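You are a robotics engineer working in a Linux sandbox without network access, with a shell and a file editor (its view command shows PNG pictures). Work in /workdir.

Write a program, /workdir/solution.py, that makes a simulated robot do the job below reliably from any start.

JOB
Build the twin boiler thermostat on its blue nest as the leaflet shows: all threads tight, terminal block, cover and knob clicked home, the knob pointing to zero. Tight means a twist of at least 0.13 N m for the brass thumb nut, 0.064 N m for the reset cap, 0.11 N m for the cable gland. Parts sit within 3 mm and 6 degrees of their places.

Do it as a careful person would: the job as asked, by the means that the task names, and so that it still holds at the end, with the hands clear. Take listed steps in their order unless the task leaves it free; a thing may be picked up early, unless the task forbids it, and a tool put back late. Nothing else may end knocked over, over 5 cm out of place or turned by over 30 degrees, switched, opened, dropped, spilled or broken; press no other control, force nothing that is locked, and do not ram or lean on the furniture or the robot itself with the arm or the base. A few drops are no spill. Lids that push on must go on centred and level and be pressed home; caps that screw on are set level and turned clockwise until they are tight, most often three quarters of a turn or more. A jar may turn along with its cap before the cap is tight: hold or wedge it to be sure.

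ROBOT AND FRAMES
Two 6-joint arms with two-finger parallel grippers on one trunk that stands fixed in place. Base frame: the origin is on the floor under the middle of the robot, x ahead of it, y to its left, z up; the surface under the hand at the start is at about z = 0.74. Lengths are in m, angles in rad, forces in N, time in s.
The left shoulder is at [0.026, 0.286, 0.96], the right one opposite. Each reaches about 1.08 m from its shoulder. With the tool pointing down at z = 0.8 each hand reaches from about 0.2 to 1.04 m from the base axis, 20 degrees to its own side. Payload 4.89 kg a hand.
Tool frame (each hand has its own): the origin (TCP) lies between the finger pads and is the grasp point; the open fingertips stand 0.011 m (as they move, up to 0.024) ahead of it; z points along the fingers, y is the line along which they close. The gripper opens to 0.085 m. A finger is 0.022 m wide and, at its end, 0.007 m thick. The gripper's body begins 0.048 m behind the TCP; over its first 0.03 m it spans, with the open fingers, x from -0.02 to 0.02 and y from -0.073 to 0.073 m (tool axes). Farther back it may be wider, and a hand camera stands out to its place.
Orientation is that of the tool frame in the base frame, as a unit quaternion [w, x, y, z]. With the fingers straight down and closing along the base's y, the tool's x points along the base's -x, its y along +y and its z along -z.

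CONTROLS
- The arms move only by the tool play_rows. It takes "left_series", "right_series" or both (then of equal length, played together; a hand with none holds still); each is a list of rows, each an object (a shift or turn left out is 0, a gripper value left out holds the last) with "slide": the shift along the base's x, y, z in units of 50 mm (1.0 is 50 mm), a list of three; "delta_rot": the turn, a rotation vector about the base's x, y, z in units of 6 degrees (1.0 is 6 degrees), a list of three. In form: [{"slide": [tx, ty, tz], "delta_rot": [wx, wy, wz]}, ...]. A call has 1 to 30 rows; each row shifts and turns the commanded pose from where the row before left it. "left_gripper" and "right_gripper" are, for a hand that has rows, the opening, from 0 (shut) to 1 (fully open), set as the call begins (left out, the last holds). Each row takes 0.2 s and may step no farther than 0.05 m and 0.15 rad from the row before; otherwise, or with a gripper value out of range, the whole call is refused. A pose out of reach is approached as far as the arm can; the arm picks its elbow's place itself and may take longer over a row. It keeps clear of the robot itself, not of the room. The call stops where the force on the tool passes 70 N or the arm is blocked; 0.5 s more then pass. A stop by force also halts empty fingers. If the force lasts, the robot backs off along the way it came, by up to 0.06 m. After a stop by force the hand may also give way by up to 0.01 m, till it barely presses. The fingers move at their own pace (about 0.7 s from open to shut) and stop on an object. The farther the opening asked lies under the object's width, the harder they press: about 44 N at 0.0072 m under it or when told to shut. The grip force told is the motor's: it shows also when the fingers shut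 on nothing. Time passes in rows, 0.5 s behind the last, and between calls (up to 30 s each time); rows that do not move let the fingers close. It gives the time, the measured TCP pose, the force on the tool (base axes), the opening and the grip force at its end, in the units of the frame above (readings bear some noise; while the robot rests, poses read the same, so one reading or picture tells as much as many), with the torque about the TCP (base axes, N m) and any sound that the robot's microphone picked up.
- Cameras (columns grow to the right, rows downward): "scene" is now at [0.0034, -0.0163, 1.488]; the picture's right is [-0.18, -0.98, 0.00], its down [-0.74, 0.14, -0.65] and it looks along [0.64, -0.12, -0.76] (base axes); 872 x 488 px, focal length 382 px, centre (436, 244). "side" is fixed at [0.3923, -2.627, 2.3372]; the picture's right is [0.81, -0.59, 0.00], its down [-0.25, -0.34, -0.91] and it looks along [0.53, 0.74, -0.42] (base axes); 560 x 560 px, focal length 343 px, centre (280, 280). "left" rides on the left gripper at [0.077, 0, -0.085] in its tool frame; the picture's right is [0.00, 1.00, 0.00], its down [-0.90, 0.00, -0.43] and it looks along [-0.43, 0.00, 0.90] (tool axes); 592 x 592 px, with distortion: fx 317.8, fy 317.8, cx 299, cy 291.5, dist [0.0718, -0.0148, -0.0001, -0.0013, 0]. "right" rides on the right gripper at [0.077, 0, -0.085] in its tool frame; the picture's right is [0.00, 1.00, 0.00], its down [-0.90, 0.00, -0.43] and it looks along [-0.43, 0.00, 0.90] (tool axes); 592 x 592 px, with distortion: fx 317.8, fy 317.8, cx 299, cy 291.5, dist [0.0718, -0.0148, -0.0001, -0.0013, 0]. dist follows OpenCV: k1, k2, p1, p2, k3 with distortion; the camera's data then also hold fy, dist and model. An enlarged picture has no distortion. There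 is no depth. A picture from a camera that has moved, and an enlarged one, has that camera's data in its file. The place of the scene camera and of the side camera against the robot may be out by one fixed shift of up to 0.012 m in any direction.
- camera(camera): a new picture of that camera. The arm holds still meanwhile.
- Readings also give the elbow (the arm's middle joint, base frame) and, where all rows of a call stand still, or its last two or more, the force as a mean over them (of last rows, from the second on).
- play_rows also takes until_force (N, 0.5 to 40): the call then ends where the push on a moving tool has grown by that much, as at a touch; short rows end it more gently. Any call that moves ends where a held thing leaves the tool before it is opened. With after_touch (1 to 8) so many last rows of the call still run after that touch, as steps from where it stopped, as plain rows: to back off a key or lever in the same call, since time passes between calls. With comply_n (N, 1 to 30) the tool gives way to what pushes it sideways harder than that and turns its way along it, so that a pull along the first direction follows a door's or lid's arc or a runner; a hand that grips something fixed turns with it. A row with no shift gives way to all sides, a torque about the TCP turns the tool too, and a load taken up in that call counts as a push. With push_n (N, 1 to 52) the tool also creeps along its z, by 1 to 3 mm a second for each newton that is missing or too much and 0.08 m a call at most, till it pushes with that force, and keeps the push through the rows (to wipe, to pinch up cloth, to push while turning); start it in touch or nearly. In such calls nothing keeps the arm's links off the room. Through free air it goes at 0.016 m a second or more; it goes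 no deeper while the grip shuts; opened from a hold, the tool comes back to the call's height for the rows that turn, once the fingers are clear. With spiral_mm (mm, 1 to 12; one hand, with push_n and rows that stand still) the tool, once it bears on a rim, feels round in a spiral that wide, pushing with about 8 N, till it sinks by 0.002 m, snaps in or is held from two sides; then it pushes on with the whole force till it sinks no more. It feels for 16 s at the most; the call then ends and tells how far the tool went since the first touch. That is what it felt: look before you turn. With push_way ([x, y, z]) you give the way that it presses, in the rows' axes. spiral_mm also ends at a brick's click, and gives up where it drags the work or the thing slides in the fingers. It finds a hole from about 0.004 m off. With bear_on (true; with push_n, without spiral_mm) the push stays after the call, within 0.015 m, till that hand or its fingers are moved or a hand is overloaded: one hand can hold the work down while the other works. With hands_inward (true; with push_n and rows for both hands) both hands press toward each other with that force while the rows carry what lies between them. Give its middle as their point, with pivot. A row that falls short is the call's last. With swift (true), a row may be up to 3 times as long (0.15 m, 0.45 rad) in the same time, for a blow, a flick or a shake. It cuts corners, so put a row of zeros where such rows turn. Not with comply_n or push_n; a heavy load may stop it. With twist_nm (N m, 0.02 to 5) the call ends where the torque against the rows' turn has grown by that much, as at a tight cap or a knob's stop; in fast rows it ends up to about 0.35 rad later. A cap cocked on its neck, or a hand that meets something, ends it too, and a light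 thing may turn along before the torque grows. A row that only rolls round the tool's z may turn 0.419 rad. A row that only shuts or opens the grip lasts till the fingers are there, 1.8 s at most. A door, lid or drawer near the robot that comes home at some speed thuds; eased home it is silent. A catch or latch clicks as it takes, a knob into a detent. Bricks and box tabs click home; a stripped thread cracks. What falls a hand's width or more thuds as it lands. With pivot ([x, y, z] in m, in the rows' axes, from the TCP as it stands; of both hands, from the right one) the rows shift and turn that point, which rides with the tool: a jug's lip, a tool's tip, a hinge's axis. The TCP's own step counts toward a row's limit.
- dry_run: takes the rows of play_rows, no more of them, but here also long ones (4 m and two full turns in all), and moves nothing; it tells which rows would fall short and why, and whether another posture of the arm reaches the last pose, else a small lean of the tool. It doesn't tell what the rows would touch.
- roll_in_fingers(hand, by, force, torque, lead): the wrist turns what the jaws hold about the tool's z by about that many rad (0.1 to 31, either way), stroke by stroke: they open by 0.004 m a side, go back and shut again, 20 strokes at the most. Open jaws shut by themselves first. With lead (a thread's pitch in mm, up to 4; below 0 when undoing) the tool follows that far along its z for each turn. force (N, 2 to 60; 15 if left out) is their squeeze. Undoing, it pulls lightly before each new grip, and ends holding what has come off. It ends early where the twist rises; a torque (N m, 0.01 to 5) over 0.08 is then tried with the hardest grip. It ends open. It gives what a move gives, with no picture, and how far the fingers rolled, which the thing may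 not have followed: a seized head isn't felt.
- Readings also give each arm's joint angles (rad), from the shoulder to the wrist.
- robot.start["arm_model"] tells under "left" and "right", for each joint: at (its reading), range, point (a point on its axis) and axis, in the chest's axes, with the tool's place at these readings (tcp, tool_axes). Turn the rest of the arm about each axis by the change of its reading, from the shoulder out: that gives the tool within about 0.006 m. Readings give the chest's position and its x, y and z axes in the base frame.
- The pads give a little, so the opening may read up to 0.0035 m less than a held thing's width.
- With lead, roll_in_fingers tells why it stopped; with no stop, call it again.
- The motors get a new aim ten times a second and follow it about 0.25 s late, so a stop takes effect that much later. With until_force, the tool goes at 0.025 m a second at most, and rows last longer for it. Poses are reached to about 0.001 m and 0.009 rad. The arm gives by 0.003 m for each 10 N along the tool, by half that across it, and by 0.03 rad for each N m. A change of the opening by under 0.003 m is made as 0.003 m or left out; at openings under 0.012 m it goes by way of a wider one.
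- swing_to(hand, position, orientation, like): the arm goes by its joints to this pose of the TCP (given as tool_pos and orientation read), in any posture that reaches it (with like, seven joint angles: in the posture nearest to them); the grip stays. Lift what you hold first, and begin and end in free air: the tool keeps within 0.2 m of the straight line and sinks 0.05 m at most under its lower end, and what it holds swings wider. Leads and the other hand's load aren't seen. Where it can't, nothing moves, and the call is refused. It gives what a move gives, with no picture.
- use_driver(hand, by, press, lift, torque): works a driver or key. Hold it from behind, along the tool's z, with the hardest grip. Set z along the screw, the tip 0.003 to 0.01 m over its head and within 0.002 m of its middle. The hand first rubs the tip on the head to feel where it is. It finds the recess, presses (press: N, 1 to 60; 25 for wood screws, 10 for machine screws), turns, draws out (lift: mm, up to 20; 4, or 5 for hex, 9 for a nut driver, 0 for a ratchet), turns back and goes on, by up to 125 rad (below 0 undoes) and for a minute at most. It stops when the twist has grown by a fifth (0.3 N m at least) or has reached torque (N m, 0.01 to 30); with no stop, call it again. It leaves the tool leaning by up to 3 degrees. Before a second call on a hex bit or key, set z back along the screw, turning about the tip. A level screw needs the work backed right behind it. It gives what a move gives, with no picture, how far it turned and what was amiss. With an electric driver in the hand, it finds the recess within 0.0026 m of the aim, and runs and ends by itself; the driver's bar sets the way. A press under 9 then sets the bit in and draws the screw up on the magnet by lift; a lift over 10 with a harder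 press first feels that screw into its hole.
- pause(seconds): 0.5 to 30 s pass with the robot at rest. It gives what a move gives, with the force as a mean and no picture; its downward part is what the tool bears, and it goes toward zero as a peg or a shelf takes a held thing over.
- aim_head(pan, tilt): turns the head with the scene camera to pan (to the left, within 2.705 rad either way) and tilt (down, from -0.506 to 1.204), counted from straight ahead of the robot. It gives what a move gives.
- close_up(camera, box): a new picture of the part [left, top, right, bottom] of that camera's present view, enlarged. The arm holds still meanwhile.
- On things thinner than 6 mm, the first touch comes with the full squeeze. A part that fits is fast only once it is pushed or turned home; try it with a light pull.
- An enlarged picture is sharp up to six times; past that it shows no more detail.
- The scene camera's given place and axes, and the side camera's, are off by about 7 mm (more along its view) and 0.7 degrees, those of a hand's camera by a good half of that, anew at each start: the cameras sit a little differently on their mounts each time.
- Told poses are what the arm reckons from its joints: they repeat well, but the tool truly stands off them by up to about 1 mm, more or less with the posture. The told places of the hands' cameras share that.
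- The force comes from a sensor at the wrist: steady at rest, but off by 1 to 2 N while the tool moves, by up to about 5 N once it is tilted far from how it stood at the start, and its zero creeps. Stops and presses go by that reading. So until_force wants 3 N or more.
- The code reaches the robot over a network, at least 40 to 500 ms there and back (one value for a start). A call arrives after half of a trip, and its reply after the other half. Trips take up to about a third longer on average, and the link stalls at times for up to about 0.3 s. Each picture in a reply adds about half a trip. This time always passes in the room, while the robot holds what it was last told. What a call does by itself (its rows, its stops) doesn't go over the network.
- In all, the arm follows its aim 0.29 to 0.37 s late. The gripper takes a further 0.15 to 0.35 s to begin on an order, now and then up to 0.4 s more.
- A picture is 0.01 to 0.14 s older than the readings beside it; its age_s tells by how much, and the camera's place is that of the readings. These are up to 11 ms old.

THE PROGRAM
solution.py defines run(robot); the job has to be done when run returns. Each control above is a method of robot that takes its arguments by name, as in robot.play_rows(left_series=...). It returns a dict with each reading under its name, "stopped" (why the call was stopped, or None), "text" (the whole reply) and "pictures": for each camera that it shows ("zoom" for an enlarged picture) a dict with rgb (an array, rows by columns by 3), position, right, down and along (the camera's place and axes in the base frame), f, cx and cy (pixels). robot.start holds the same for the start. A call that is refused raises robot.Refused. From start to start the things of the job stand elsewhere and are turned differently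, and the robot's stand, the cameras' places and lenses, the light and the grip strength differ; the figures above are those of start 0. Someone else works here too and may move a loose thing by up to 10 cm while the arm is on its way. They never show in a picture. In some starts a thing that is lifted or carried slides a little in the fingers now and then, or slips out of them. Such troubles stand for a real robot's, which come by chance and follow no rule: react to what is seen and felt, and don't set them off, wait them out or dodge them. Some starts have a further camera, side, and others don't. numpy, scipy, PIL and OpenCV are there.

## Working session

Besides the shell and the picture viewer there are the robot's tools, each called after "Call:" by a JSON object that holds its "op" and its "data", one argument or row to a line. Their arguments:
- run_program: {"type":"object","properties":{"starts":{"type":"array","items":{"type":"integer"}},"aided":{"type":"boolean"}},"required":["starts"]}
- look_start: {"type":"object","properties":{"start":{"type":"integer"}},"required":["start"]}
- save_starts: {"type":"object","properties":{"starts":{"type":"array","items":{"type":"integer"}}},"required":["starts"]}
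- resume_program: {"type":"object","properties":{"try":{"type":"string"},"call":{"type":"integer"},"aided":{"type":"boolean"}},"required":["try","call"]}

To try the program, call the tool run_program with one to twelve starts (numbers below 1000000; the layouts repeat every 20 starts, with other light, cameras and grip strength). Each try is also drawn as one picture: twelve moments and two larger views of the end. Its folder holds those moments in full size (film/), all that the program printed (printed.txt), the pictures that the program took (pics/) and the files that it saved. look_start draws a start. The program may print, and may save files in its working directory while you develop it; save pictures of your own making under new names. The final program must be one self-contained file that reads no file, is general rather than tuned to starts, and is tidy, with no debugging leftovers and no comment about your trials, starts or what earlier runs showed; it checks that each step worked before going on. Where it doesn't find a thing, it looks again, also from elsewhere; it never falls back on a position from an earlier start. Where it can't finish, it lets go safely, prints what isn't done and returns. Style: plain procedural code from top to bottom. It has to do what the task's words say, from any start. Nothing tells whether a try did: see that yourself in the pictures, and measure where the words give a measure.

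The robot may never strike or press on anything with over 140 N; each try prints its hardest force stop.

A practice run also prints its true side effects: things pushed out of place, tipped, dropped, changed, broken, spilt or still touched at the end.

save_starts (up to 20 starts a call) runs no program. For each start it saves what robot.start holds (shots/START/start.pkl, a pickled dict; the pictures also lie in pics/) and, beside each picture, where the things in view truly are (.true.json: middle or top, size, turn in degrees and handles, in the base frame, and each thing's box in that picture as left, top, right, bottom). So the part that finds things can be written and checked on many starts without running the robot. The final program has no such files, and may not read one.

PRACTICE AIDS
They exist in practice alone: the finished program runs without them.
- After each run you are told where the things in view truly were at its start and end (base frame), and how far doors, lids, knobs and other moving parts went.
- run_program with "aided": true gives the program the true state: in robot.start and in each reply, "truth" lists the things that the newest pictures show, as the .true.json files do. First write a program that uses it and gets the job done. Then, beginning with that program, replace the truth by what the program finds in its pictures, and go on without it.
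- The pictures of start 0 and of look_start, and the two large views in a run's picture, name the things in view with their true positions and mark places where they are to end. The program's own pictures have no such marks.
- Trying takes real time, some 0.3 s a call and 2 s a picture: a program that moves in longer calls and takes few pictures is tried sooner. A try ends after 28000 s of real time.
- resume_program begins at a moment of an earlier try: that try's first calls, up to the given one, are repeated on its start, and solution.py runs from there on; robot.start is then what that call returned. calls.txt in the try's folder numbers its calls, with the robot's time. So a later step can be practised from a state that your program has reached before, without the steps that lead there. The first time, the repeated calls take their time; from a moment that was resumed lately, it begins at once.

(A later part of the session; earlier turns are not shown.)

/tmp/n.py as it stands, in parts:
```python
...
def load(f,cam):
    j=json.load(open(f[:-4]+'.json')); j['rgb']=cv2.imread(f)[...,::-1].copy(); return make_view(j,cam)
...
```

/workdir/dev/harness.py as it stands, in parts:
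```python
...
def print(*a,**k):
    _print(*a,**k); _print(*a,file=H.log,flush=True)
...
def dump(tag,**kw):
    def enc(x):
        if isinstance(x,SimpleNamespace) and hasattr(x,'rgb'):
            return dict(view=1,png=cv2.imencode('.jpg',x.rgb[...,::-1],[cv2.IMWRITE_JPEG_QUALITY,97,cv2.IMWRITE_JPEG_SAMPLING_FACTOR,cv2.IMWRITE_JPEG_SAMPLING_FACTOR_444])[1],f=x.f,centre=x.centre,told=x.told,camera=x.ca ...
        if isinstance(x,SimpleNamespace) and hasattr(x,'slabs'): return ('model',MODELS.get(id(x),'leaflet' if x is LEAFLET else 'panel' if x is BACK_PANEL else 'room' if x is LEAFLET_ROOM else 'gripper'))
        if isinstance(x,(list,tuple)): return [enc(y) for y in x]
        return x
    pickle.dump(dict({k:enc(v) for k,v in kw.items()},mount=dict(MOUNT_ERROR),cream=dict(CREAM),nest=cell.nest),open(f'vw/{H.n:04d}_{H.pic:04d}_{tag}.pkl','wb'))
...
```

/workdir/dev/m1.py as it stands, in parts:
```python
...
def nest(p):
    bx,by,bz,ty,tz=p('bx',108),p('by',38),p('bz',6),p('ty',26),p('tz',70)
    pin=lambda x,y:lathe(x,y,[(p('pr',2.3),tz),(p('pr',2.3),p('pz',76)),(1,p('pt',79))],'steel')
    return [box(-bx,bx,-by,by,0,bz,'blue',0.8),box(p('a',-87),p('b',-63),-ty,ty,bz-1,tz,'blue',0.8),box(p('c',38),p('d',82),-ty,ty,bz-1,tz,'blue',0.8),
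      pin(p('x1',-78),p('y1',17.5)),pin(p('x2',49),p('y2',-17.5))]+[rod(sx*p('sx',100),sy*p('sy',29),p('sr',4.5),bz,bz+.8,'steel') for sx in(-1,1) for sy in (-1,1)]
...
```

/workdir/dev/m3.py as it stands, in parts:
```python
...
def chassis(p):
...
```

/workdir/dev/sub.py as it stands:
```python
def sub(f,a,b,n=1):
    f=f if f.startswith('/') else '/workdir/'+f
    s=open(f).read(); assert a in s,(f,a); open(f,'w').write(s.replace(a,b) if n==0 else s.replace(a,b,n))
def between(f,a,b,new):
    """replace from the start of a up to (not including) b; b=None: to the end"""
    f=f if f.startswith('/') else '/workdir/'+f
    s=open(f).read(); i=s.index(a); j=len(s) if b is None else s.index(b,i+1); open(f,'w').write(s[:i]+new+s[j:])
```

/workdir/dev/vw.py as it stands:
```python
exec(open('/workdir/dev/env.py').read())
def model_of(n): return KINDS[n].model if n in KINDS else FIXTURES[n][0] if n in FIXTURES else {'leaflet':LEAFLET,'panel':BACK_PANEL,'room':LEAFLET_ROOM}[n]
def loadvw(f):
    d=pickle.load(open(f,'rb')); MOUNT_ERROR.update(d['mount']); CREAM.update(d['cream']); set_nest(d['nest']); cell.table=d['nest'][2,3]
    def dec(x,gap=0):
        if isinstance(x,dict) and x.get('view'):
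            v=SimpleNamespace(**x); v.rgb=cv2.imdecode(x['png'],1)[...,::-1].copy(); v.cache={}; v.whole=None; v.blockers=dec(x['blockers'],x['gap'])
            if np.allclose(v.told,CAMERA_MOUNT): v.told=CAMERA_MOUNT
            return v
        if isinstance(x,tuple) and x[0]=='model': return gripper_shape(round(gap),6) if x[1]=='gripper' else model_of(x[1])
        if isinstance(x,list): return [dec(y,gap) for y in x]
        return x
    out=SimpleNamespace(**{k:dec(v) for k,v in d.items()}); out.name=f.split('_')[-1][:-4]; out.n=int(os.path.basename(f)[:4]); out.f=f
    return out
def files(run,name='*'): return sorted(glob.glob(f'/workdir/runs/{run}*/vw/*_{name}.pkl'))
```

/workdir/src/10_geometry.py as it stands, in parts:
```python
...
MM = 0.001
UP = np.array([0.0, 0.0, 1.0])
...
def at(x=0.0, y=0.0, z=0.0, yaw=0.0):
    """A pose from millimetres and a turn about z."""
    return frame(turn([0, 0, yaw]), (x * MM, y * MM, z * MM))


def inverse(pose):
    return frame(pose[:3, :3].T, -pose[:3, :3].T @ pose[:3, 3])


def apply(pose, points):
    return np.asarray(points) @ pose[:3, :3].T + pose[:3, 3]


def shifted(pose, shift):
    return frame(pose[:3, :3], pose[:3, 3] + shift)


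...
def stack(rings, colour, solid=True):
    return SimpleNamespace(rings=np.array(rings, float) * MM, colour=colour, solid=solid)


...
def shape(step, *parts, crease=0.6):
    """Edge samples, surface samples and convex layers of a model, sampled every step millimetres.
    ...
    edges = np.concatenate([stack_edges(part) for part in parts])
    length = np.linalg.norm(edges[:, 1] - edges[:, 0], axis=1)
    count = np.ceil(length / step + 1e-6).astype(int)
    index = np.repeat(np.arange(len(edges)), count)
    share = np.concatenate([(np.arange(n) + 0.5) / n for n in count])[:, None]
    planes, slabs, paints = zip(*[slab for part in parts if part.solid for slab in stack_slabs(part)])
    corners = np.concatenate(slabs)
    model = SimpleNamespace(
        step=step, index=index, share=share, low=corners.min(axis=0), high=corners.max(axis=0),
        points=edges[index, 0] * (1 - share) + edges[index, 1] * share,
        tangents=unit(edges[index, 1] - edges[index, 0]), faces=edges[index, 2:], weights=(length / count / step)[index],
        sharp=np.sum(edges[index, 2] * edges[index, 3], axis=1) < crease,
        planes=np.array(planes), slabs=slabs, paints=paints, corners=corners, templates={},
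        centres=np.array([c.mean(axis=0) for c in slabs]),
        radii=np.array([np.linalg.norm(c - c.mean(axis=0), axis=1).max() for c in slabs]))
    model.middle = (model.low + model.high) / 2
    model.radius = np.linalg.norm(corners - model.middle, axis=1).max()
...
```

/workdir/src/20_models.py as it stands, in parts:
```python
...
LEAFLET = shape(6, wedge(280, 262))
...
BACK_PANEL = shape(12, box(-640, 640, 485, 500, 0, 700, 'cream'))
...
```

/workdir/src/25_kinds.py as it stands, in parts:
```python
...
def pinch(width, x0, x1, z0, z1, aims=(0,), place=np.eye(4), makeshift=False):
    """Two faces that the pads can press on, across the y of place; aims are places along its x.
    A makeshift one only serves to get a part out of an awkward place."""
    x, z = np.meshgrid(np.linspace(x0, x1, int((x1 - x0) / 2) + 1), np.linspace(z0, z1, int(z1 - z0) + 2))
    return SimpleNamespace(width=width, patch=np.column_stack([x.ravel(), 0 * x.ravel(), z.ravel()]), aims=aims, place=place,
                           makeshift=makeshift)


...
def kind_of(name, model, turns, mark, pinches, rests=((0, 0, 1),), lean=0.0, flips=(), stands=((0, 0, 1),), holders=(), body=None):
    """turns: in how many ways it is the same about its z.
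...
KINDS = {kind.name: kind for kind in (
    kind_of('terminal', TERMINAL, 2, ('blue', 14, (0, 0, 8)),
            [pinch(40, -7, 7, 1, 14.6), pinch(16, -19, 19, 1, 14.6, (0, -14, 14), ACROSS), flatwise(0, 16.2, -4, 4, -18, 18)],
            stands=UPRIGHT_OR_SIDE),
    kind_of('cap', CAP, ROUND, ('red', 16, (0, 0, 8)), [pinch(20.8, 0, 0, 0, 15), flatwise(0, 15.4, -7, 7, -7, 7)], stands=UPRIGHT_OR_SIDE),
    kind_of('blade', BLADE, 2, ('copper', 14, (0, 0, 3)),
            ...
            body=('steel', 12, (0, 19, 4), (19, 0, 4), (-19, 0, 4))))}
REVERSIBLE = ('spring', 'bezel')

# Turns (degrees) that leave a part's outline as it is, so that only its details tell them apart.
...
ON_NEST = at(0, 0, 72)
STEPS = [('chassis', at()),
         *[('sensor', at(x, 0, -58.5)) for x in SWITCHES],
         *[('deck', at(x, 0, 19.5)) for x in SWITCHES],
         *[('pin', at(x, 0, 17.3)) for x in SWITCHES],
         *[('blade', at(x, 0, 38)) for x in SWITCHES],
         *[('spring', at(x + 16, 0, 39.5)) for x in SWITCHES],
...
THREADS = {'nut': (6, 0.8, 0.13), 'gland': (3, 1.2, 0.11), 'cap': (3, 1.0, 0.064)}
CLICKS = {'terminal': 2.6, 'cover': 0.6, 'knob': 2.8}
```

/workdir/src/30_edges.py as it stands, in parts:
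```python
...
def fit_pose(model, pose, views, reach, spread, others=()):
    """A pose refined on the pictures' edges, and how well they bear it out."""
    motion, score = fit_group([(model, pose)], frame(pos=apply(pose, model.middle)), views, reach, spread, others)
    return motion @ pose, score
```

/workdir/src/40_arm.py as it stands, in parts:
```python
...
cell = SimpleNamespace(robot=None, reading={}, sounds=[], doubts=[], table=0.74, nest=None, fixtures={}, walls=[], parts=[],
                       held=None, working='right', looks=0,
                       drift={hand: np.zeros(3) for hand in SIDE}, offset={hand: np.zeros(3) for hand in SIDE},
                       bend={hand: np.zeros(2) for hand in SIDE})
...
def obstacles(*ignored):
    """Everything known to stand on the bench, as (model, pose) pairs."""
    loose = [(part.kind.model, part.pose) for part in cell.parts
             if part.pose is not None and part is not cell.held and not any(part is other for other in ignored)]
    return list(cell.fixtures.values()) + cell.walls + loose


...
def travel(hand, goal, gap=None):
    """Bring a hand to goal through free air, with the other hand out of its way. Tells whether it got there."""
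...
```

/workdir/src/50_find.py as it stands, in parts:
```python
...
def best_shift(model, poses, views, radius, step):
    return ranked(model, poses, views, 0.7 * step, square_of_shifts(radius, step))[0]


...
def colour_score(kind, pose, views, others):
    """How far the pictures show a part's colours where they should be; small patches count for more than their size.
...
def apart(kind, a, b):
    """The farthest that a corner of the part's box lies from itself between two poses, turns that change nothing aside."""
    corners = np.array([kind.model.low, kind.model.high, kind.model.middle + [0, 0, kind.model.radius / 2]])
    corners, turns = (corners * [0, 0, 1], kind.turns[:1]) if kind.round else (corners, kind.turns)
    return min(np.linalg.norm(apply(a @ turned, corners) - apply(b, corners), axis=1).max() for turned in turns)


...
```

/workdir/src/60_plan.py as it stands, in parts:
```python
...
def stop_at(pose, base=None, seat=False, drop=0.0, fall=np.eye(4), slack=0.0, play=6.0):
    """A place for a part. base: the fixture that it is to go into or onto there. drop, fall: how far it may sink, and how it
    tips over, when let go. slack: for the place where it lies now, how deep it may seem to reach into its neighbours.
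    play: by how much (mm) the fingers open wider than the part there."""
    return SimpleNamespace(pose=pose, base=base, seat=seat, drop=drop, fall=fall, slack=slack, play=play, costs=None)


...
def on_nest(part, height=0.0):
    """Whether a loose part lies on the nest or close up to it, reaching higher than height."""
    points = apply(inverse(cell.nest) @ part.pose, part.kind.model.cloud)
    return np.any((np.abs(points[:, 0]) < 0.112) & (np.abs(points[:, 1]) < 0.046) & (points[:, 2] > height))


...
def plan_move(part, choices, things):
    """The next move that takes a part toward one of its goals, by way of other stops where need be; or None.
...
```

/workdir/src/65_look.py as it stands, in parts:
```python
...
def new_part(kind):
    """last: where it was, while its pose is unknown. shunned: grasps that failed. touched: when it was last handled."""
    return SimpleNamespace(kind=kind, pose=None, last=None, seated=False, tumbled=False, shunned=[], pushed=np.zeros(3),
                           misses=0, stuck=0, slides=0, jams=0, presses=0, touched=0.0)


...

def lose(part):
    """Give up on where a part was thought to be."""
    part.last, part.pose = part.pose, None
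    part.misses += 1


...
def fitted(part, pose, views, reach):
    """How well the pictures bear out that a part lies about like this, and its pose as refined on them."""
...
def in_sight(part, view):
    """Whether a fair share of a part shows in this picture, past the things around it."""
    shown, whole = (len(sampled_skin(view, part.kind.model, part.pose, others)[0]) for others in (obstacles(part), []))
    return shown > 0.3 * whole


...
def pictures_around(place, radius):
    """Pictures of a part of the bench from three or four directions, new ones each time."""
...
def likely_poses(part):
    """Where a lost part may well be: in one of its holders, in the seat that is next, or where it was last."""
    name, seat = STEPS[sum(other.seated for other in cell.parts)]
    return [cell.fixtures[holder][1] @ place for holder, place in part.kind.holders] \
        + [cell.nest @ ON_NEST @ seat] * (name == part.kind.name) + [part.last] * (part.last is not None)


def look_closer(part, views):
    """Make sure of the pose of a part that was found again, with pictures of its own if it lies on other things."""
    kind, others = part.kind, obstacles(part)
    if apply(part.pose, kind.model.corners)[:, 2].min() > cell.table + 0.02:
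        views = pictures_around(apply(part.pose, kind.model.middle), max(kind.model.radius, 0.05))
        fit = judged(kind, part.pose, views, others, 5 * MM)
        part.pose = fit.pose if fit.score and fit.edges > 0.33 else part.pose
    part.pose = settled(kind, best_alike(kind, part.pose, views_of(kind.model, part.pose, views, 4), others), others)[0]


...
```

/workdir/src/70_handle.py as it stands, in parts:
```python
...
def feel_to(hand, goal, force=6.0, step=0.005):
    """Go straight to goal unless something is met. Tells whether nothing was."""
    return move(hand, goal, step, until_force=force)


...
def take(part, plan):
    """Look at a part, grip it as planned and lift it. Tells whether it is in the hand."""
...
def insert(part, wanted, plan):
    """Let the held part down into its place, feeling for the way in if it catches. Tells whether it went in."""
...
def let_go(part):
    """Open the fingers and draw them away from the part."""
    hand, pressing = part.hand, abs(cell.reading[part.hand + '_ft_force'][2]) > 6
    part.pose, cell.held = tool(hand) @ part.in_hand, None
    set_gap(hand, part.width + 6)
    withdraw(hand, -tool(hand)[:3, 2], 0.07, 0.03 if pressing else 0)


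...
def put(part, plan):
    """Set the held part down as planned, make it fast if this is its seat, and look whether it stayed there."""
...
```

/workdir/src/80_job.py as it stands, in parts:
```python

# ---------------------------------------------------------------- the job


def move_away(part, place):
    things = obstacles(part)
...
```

```bash
cd /workdir; export OMP_NUM_THREADS=1 OPENBLAS_NUM_THREADS=1; cat > dev/seatcheck.py <<'E'
"""scores of seated parts (present) and of the next step's part (absent) in look_for's pictures near the nest"""
exec(open('/workdir/dev/vw.py').read())
out=[]
for f in sorted(glob.glob('/workdir/runs/0[12][5634]_*/vw/*_stock.pkl')):
    if not any(r in f for r in('015_','016_','023_','024_')): continue
    raw=pickle.load(open(f,'rb'))
    if len(raw['views'])>5 or np.abs((raw['low']+raw['high'])/2).max()>.12: continue
    d=loadvw(f); cell.walls=[(LEAFLET,raw['leaflet']),(BACK_PANEL,cell.nest)]
    cell.parts=[SimpleNamespace(**{**vars(new_part(None)),**p,'kind':KINDS[p['kind']]}) for p in raw['parts']]
    n=sum(p.seated for p in cell.parts)
    if n<2 or '024_start86' in f and d.n>450: continue
    ghost=new_part(KINDS[STEPS[n][0]]); ghost.pose=cell.nest@ON_NEST@STEPS[n][1]; line=''
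    for p in [q for q in cell.parts if q.seated]+[ghost]:
        near=[v for v in d.views if in_sight(p,v)]
        if len(near)<2 or p.kind.name in THREADS or p.kind.name in CLICKS: continue
        o=obstacles(p); q,e=fit_pose(p.kind.model,p.pose,near,1.4*MM,[.001]*3+[.02]*3,o); c=colour_score(p.kind,q,near,o)
        out.append((p.kind.name,p is ghost,e,c,f))
pickle.dump(out,open('/tmp/seat.pkl','wb'))
print(len({o[4] for o in out}),'dumps')
for name in KINDS:
    for g in(False,True):
        a=np.array([o[2:4] for o in out if o[0]==name and o[1]==g])
        if len(a): print(name,'ABSENT' if g else 'there',len(a),'edges',np.quantile(a[:,0],[0,.1,.5,1]).round(2),'colours',np.quantile(a[:,1],[0,.1,.5,1]).round(2))
E
time python3 dev/seatcheck.py
```

```text
27 dumps
blade there 20 edges [0.51 0.53 0.62 0.73] colours [0.75 0.75 0.83 0.86]
blade ABSENT 2 edges [0.11 0.11 0.13 0.16] colours [0. 0. 0. 0.]
pin there 5 edges [0.75 0.78 0.81 0.83] colours [0.86 0.86 0.87 0.89]
pin ABSENT 2 edges [0.05 0.06 0.07 0.08] colours [0. 0. 0. 0.]
spring there 13 edges [0.54 0.57 0.6  0.73] colours [0.52 0.57 0.68 0.76]
spring ABSENT 2 edges [0.11 0.11 0.14 0.17] colours [0.11 0.11 0.14 0.18]
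chassis there 23 edges [0.45 0.5  0.61 0.73] colours [0.57 0.66 0.76 0.9 ]
bridge there 2 edges [0.5  0.52 0.58 0.66] colours [0.62 0.63 0.69 0.77]
bridge ABSENT 6 edges [0.15 0.15 0.16 0.19] colours [0.15 0.16 0.18 0.24]
deck there 36 edges [0.42 0.51 0.7  0.81] colours [0.35 0.39 0.55 0.74]
deck ABSENT 3 edges [0.11 0.11 0.13 0.18] colours [0.33 0.36 0.45 0.48]
sensor there 10 edges [0.19 0.39 0.57 0.81] colours [0.25 0.32 0.42 0.83]
bezel ABSENT 4 edges [0.12 0.13 0.18 0.38] colours [0.5 0.5 0.5 0.5]
real	0m20.438s
user	0m19.243s
sys	0m0.351s
```

```bash
cd /workdir; export OMP_NUM_THREADS=1 OPENBLAS_NUM_THREADS=1; python3 - <<'E'
import sys; sys.path.insert(0,'dev')
from sub import *
sub('src/10_geometry.py',"        step=step, index=index, share=share, low=","        pieces=parts, step=step, index=index, share=share, low=")
sub('src/40_arm.py',"held=None, working='right', looks=0,","held=None, working='right', looks=0, disturbed=False,")
sub('src/25_kinds.py',"REVERSIBLE = ('spring', 'bezel')\n","REVERSIBLE, LAID_ON = ('spring', 'bezel'), ('deck', 'pin', 'blade', 'spring', 'bridge', 'bezel')\n")
sub('src/65_look.py','''def lose(part):''','''def open_steps():
    """The steps of the leaflet that are still to do: the kind of part and its seat."""
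    steps = [(KINDS[name], cell.nest @ ON_NEST @ place) for name, place in STEPS]
    return [(kind, seat) for kind, seat in steps
            if not any(part.seated and part.kind is kind and apart(kind, part.pose, seat) < 5 * MM for part in cell.parts)]


def lose(part):''')
between('src/65_look.py',"    name, seat = STEPS[sum(","\n\ndef look_closer",'''    return [cell.fixtures[holder][1] @ place for holder, place in part.kind.holders] \\
        + [seat for kind, seat in open_steps()[:1] if kind is part.kind] + [part.last] * (part.last is not None)
''')
sub('src/80_job.py','''

# ---------------------------------------------------------------- the job
''','''

# ---------------------------------------------------------------- checking what is built


def assembly(built):
    """The parts that are built together, as one part with the frame of the chassis."""
    names, back = [part.kind.name for part in built], inverse(cell.nest @ ON_NEST)
    model = shape(2, *[stack(apply(back @ part.pose, piece.rings) / MM, piece.colour, piece.solid)
                       for part in built for piece in part.kind.model.pieces])
    spot = pinch(58, -80, 80, 4, 75, (0, -12)) if 'cover' in names else pinch(31.2, -52, 28, 54.2, 62.5, [-12]) if 'nut' in names \\
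        else pinch(58, -40, 20, -3, 4, (0, -12))
    return new_part(kind_of('assembly', model, 1, ('steel', 30, (0, 0, 2)), [spot]))


def put_back(whole, seat):
    """Lift the whole assembly back onto the pegs of the nest."""
    parts, cell.parts, whole.slides = cell.parts, [whole, *[part for part in cell.parts if not part.seated]], 3
    for _ in range(3):
        plan = plan_move(whole, [[stop_at(seat, 'nest', True)]], obstacles(whole))
        if not plan or not plan.target.seat or take(whole, plan) and put(whole, plan) or cell.held or whole.pose is None:
            break
    if cell.held:
        goal = seat @ inverse(whole.in_hand)
        if travel(whole.hand, shifted(goal, 0.03 * UP)):
            feel_to(whole.hand, goal)
        let_go(whole)
    cell.parts, cell.disturbed = parts, True


def check_build():
    """Look whether what is built is still in place. Put it back if it was moved as a whole, and note parts that came off."""
    built, seat, cell.disturbed = [part for part in cell.parts if part.seated], cell.nest @ ON_NEST, False
    whole, others = assembly(built), obstacles(*built)
    model, views = whole.kind.model, pictures_around(seat[:3, 3], 0.11)
    guess = best_shift(model, [seat @ at(yaw=yaw) for yaw in np.arange(-0.39, 0.4, 0.03)], views, 0.03, 0.003)
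    (_, in_place), (whole.pose, score) = (fit_pose(model, pose, views, reach, [0.7 * reach] * 3 + [10 * reach] * 3, others)
                                          for pose, reach in ((seat, 1.4 * MM), (guess, 6 * MM)))
    if score > max(in_place + 0.1, 0.35) and apart(whole.kind, whole.pose, seat) > 4 * MM:
        return put_back(whole, seat)
    for part in built if in_place > 0.3 else ():
        near = [view for view in views if in_sight(part, view)]
        if part.kind.name in LAID_ON and len(near) > 1 and fitted(part, part.pose, near, 1.4 * MM)[0] < 0.3:
            part.seated, part.tumbled = False, True
            lose(part)


def check_due():
    """Whether something may have knocked against what is built, and nothing that has fallen can now be hiding it."""
    return cell.disturbed and any(part.seated for part in cell.parts) \\
        and not any(part.tumbled if part.pose is None else on_nest(part) for part in cell.parts if not part.seated)


# ---------------------------------------------------------------- the job
''')
E
cat src/80_job.py | sed -n '/^def build_in/,$p' >/dev/null; grep -n "index=index\|\.index\b\|\.share\b" src/*.py
```

```text
src/10_geometry.py:161:        pieces=parts, step=step, index=index, share=share, low=corners.min(axis=0), high=corners.max(axis=0),
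src/50_find.py:231:            cv2.fillConvexPoly(taken[COLOURS.index(paint)], hull, 1)
src/50_find.py:235:    pale, grow = [COLOURS.index(colour) for colour in PALE], 2 * int(view.f / 900 + 1) + 1
src/50_find.py:243:    pitch, layer = max(3 * MM, size / 4), COLOURS.index(colour)
src/55_bench.py:9:    places, blue = np.stack([x, y, np.full_like(x, cell.table + 0.02)], axis=-1), colour_maps(view)[COLOURS.index('blue')] / np.float32(100)
src/60_plan.py:397:    maps, hand = skylines(things, 0.005), list(SIDE).index(part.hand)
```

```bash
cd /workdir && wc -l src/*.py && cat src/80_job.py
```

```text
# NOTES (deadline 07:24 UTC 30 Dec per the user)
Leaflet steps: 1 nest, 2 chassis, 3 2x bulb sensor, 4 2x deck, 5 2x push pin, 6 2x blade, 7 2x spring, 8 terminal block, 9 bridge,
10 2x thumb nut, 11 cover, 12 gland+reset cap+bezel, 13 knob.
Cream holders (bolted, empty, fixed relative to nest): sensor rack, chassis rest, bridge rest, pin holder, spring holder, gland holder.
Parts scattered; cover on its side, sensors lie (tilt 77), gland lies; chassis/bridge often tilted on things; parts may be under rack / between towers. Layout 12: bench turned ~40 deg.
shots/N: start pickles+truth (truth list capped at 16 things in view; 1 mm / 1 deg rounding). dev/topview.py -> view/top*.jpg
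Machine: 2 cores, 3 GB, no compiler, no torch.
## Leaflet orientation (seen from robot, nest label at front): narrow tower left(+y), wide tower right. Chassis terminal end over wide tower, deck pins at back row.
Decks: brass contacts to front, green post at right (both). Terminal: side holes face right/outward. Bridge: brass spindle left, red pin right.
Cover: label front, bezel boss left, reset middle, gland right. Knob pointer -> left (to the '0').
Program runs on this machine (cwd runs/NNN_startS), may import /workdir/dev while developing. close_up ~1 s real. dev/sheet.py RUN cols size ids -> view/s.jpg
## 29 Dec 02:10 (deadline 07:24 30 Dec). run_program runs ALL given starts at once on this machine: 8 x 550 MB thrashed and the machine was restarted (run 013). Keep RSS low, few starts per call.
dev/mockall.sh P seed layouts (kinematic mock), dev/noplan.py (why no plan), dev/world.py. Harness rewritten (wrap()), dev/build.sh none = full dev build, dev/surv.py = survey only.
## 29 Dec 02:30: bezel colour ignored; dev/stock.py DUMP redoes take_stock -> keep/survey/stateL.pkl (10,11,13,14,17,18,19 all 20 parts found); mock ok on all. Next: real runs (build none), starts 40+
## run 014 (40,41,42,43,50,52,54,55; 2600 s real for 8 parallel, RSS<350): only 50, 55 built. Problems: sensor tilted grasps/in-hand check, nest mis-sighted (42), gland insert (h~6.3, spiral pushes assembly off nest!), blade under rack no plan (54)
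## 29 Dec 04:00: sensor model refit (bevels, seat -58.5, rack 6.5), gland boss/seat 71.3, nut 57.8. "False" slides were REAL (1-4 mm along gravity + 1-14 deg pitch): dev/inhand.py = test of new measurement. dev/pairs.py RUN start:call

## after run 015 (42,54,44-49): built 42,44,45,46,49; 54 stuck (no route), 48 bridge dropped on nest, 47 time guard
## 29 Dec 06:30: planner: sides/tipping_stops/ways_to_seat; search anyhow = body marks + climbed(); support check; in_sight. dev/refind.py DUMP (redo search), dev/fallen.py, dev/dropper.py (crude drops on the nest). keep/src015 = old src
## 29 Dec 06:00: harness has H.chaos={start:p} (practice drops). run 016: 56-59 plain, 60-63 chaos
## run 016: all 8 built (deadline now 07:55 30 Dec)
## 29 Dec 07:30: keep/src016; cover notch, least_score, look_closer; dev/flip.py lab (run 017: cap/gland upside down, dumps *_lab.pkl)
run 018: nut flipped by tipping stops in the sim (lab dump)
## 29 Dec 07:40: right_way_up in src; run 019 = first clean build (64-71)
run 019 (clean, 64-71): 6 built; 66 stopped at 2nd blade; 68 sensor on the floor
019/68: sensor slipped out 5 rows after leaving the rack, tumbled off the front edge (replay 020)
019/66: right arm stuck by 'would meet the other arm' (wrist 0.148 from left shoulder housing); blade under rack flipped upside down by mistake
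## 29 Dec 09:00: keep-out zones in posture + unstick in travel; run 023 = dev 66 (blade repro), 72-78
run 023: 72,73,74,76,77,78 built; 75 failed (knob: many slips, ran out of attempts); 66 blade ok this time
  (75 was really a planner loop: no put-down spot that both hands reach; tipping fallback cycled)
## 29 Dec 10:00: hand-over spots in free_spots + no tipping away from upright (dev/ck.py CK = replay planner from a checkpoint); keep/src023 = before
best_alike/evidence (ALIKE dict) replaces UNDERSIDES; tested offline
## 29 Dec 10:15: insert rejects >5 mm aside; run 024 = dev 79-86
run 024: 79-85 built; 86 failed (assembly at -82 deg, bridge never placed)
   225 src/10_geometry.py
    95 src/20_models.py
   108 src/25_kinds.py
   165 src/30_edges.py
   336 src/40_arm.py
   393 src/50_find.py
    89 src/55_bench.py
   403 src/60_plan.py
   244 src/65_look.py
   393 src/70_handle.py
   129 src/80_job.py
  2580 total


# ---------------------------------------------------------------- checking what is built


def assembly(built):
    """The parts that are built together, as one part with the frame of the chassis."""
    names, back = [part.kind.name for part in built], inverse(cell.nest @ ON_NEST)
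    model = shape(2, *[stack(apply(back @ part.pose, piece.rings) / MM, piece.colour, piece.solid)
                       for part in built for piece in part.kind.model.pieces])
    spot = pinch(58, -80, 80, 4, 75, (0, -12)) if 'cover' in names else pinch(31.2, -52, 28, 54.2, 62.5, [-12]) if 'nut' in names \
        else pinch(58, -40, 20, -3, 4, (0, -12))
    return new_part(kind_of('assembly', model, 1, ('steel', 30, (0, 0, 2)), [spot]))


def put_back(whole, seat):
    """Lift the whole assembly back onto the pegs of the nest."""
    parts, cell.parts, whole.slides = cell.parts, [whole, *[part for part in cell.parts if not part.seated]], 3
    for _ in range(3):
        plan = plan_move(whole, [[stop_at(seat, 'nest', True)]], obstacles(whole))
        if not plan or not plan.target.seat or take(whole, plan) and put(whole, plan) or cell.held or whole.pose is None:
            break
    if cell.held:
        goal = seat @ inverse(whole.in_hand)
        if travel(whole.hand, shifted(goal, 0.03 * UP)):
            feel_to(whole.hand, goal)
        let_go(whole)
    cell.parts, cell.disturbed = parts, True


def check_build():
    """Look whether what is built is still in place. Put it back if it was moved as a whole, and note parts that came off."""
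    built, seat, cell.disturbed = [part for part in cell.parts if part.seated], cell.nest @ ON_NEST, False
    whole, others = assembly(built), obstacles(*built)
    model, views = whole.kind.model, pictures_around(seat[:3, 3], 0.11)
    guess = best_shift(model, [seat @ at(yaw=yaw) for yaw in np.arange(-0.39, 0.4, 0.03)], views, 0.03, 0.003)
    (_, in_place), (whole.pose, score) = (fit_pose(model, pose, views, reach, [0.7 * reach] * 3 + [10 * reach] * 3, others)
                                          for pose, reach in ((seat, 1.4 * MM), (guess, 6 * MM)))
    if score > max(in_place + 0.1, 0.35) and apart(whole.kind, whole.pose, seat) > 4 * MM:
        return put_back(whole, seat)
    for part in built if in_place > 0.3 else ():
        near = [view for view in views if in_sight(part, view)]
        if part.kind.name in LAID_ON and len(near) > 1 and fitted(part, part.pose, near, 1.4 * MM)[0] < 0.3:
            part.seated, part.tumbled = False, True
            lose(part)


def check_due():
    """Whether something may have knocked against what is built, and nothing that has fallen can now be hiding it."""
    return cell.disturbed and any(part.seated for part in cell.parts) \
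        and not any(part.tumbled if part.pose is None else on_nest(part) for part in cell.parts if not part.seated)


# ---------------------------------------------------------------- the job


def move_away(part, place):
    things = obstacles(part)
    return plan_move(part, ways_aside(part, place, things), things)


def next_move(parts, seat):
    """The part to move next, and how: first what lies on the nest, then one of these parts, else what hems them in."""
    for other in loose_parts():
        plan = not any(other is part for part in parts[:1]) and on_nest(other) and move_away(other, cell.nest[:3, 3])
        if plan:
            return other, plan
    for part in parts:
        plan = plan_move(part, ways_to_seat(part, seat, obstacles(part)), obstacles(part))
        if plan:
            return part, plan
    points = apply(parts[0].pose, parts[0].kind.model.cloud[::5])
    others = [other for other in loose_parts() if other is not parts[0]]
    gaps = [clearance(other.kind.model, apply(inverse(other.pose), points), 0.07).min() for other in others]
    for i in np.argsort(gaps)[:np.sum(np.array(gaps) < 0.07)]:
        plan = move_away(others[i], points.mean(axis=0))
        if plan:
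            return others[i], plan
    return None, None


def build_in(kind, seat):
    """Do one step of the leaflet. Tells whether a part of this kind now sits in that seat."""
    wanted, searches = [part for part in cell.parts if part.kind is kind and not part.seated], 0
    for _ in range(24):
        for part in cell.parts:
            if part.pose is None and part.last is not None:
                look_for(part)
        parts = sorted([part for part in wanted if part.pose is not None], key=lambda part: (base_of(part) is None, -part.touched))
        for part in parts if kind.name not in THREADS and kind.name not in CLICKS else ():
            if apart(kind, part.pose, seat) < 2 * MM:
                part.pose, part.seated = seat, True
                return True
        part, plan = next_move(parts, seat) if parts else (None, None)
        if plan is None:
            searches += 1
            if searches > 6:
                return False
            if parts:
                if parts[0].stuck:
                    push_clear(parts[0])
                parts[0].stuck = min(parts[0].stuck + 1, 2)
                lose(parts[0])
            look_for((parts or wanted)[0])
        elif take(part, plan) and put(part, plan) and part.seated:
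            return True
        if cell.held is not None:
            set_aside(cell.held)
    return False


def run(robot):
    cell.robot, cell.reading, done = robot, dict(robot.start), 0
    try:
        if not survey_bench():
            print('The nest was not found.')
        while cell.parts and done < len(STEPS) and build_in(KINDS[STEPS[done][0]], cell.nest @ ON_NEST @ STEPS[done][1]):
            done += 1
    except robot.Refused as refusal:
        print('The robot refused a call:', refusal)
        if cell.held is not None:
            set_aside(cell.held)
    travel(cell.working, park_pose(cell.working))
    if done < len(STEPS):
        print('Not done:', ', '.join(name for name, _ in STEPS[done:]))
    for doubt in cell.doubts:
        print('Not sure to be done:', doubt)
    if done == len(STEPS) and not cell.doubts:
        print('The thermostat is built.')
```

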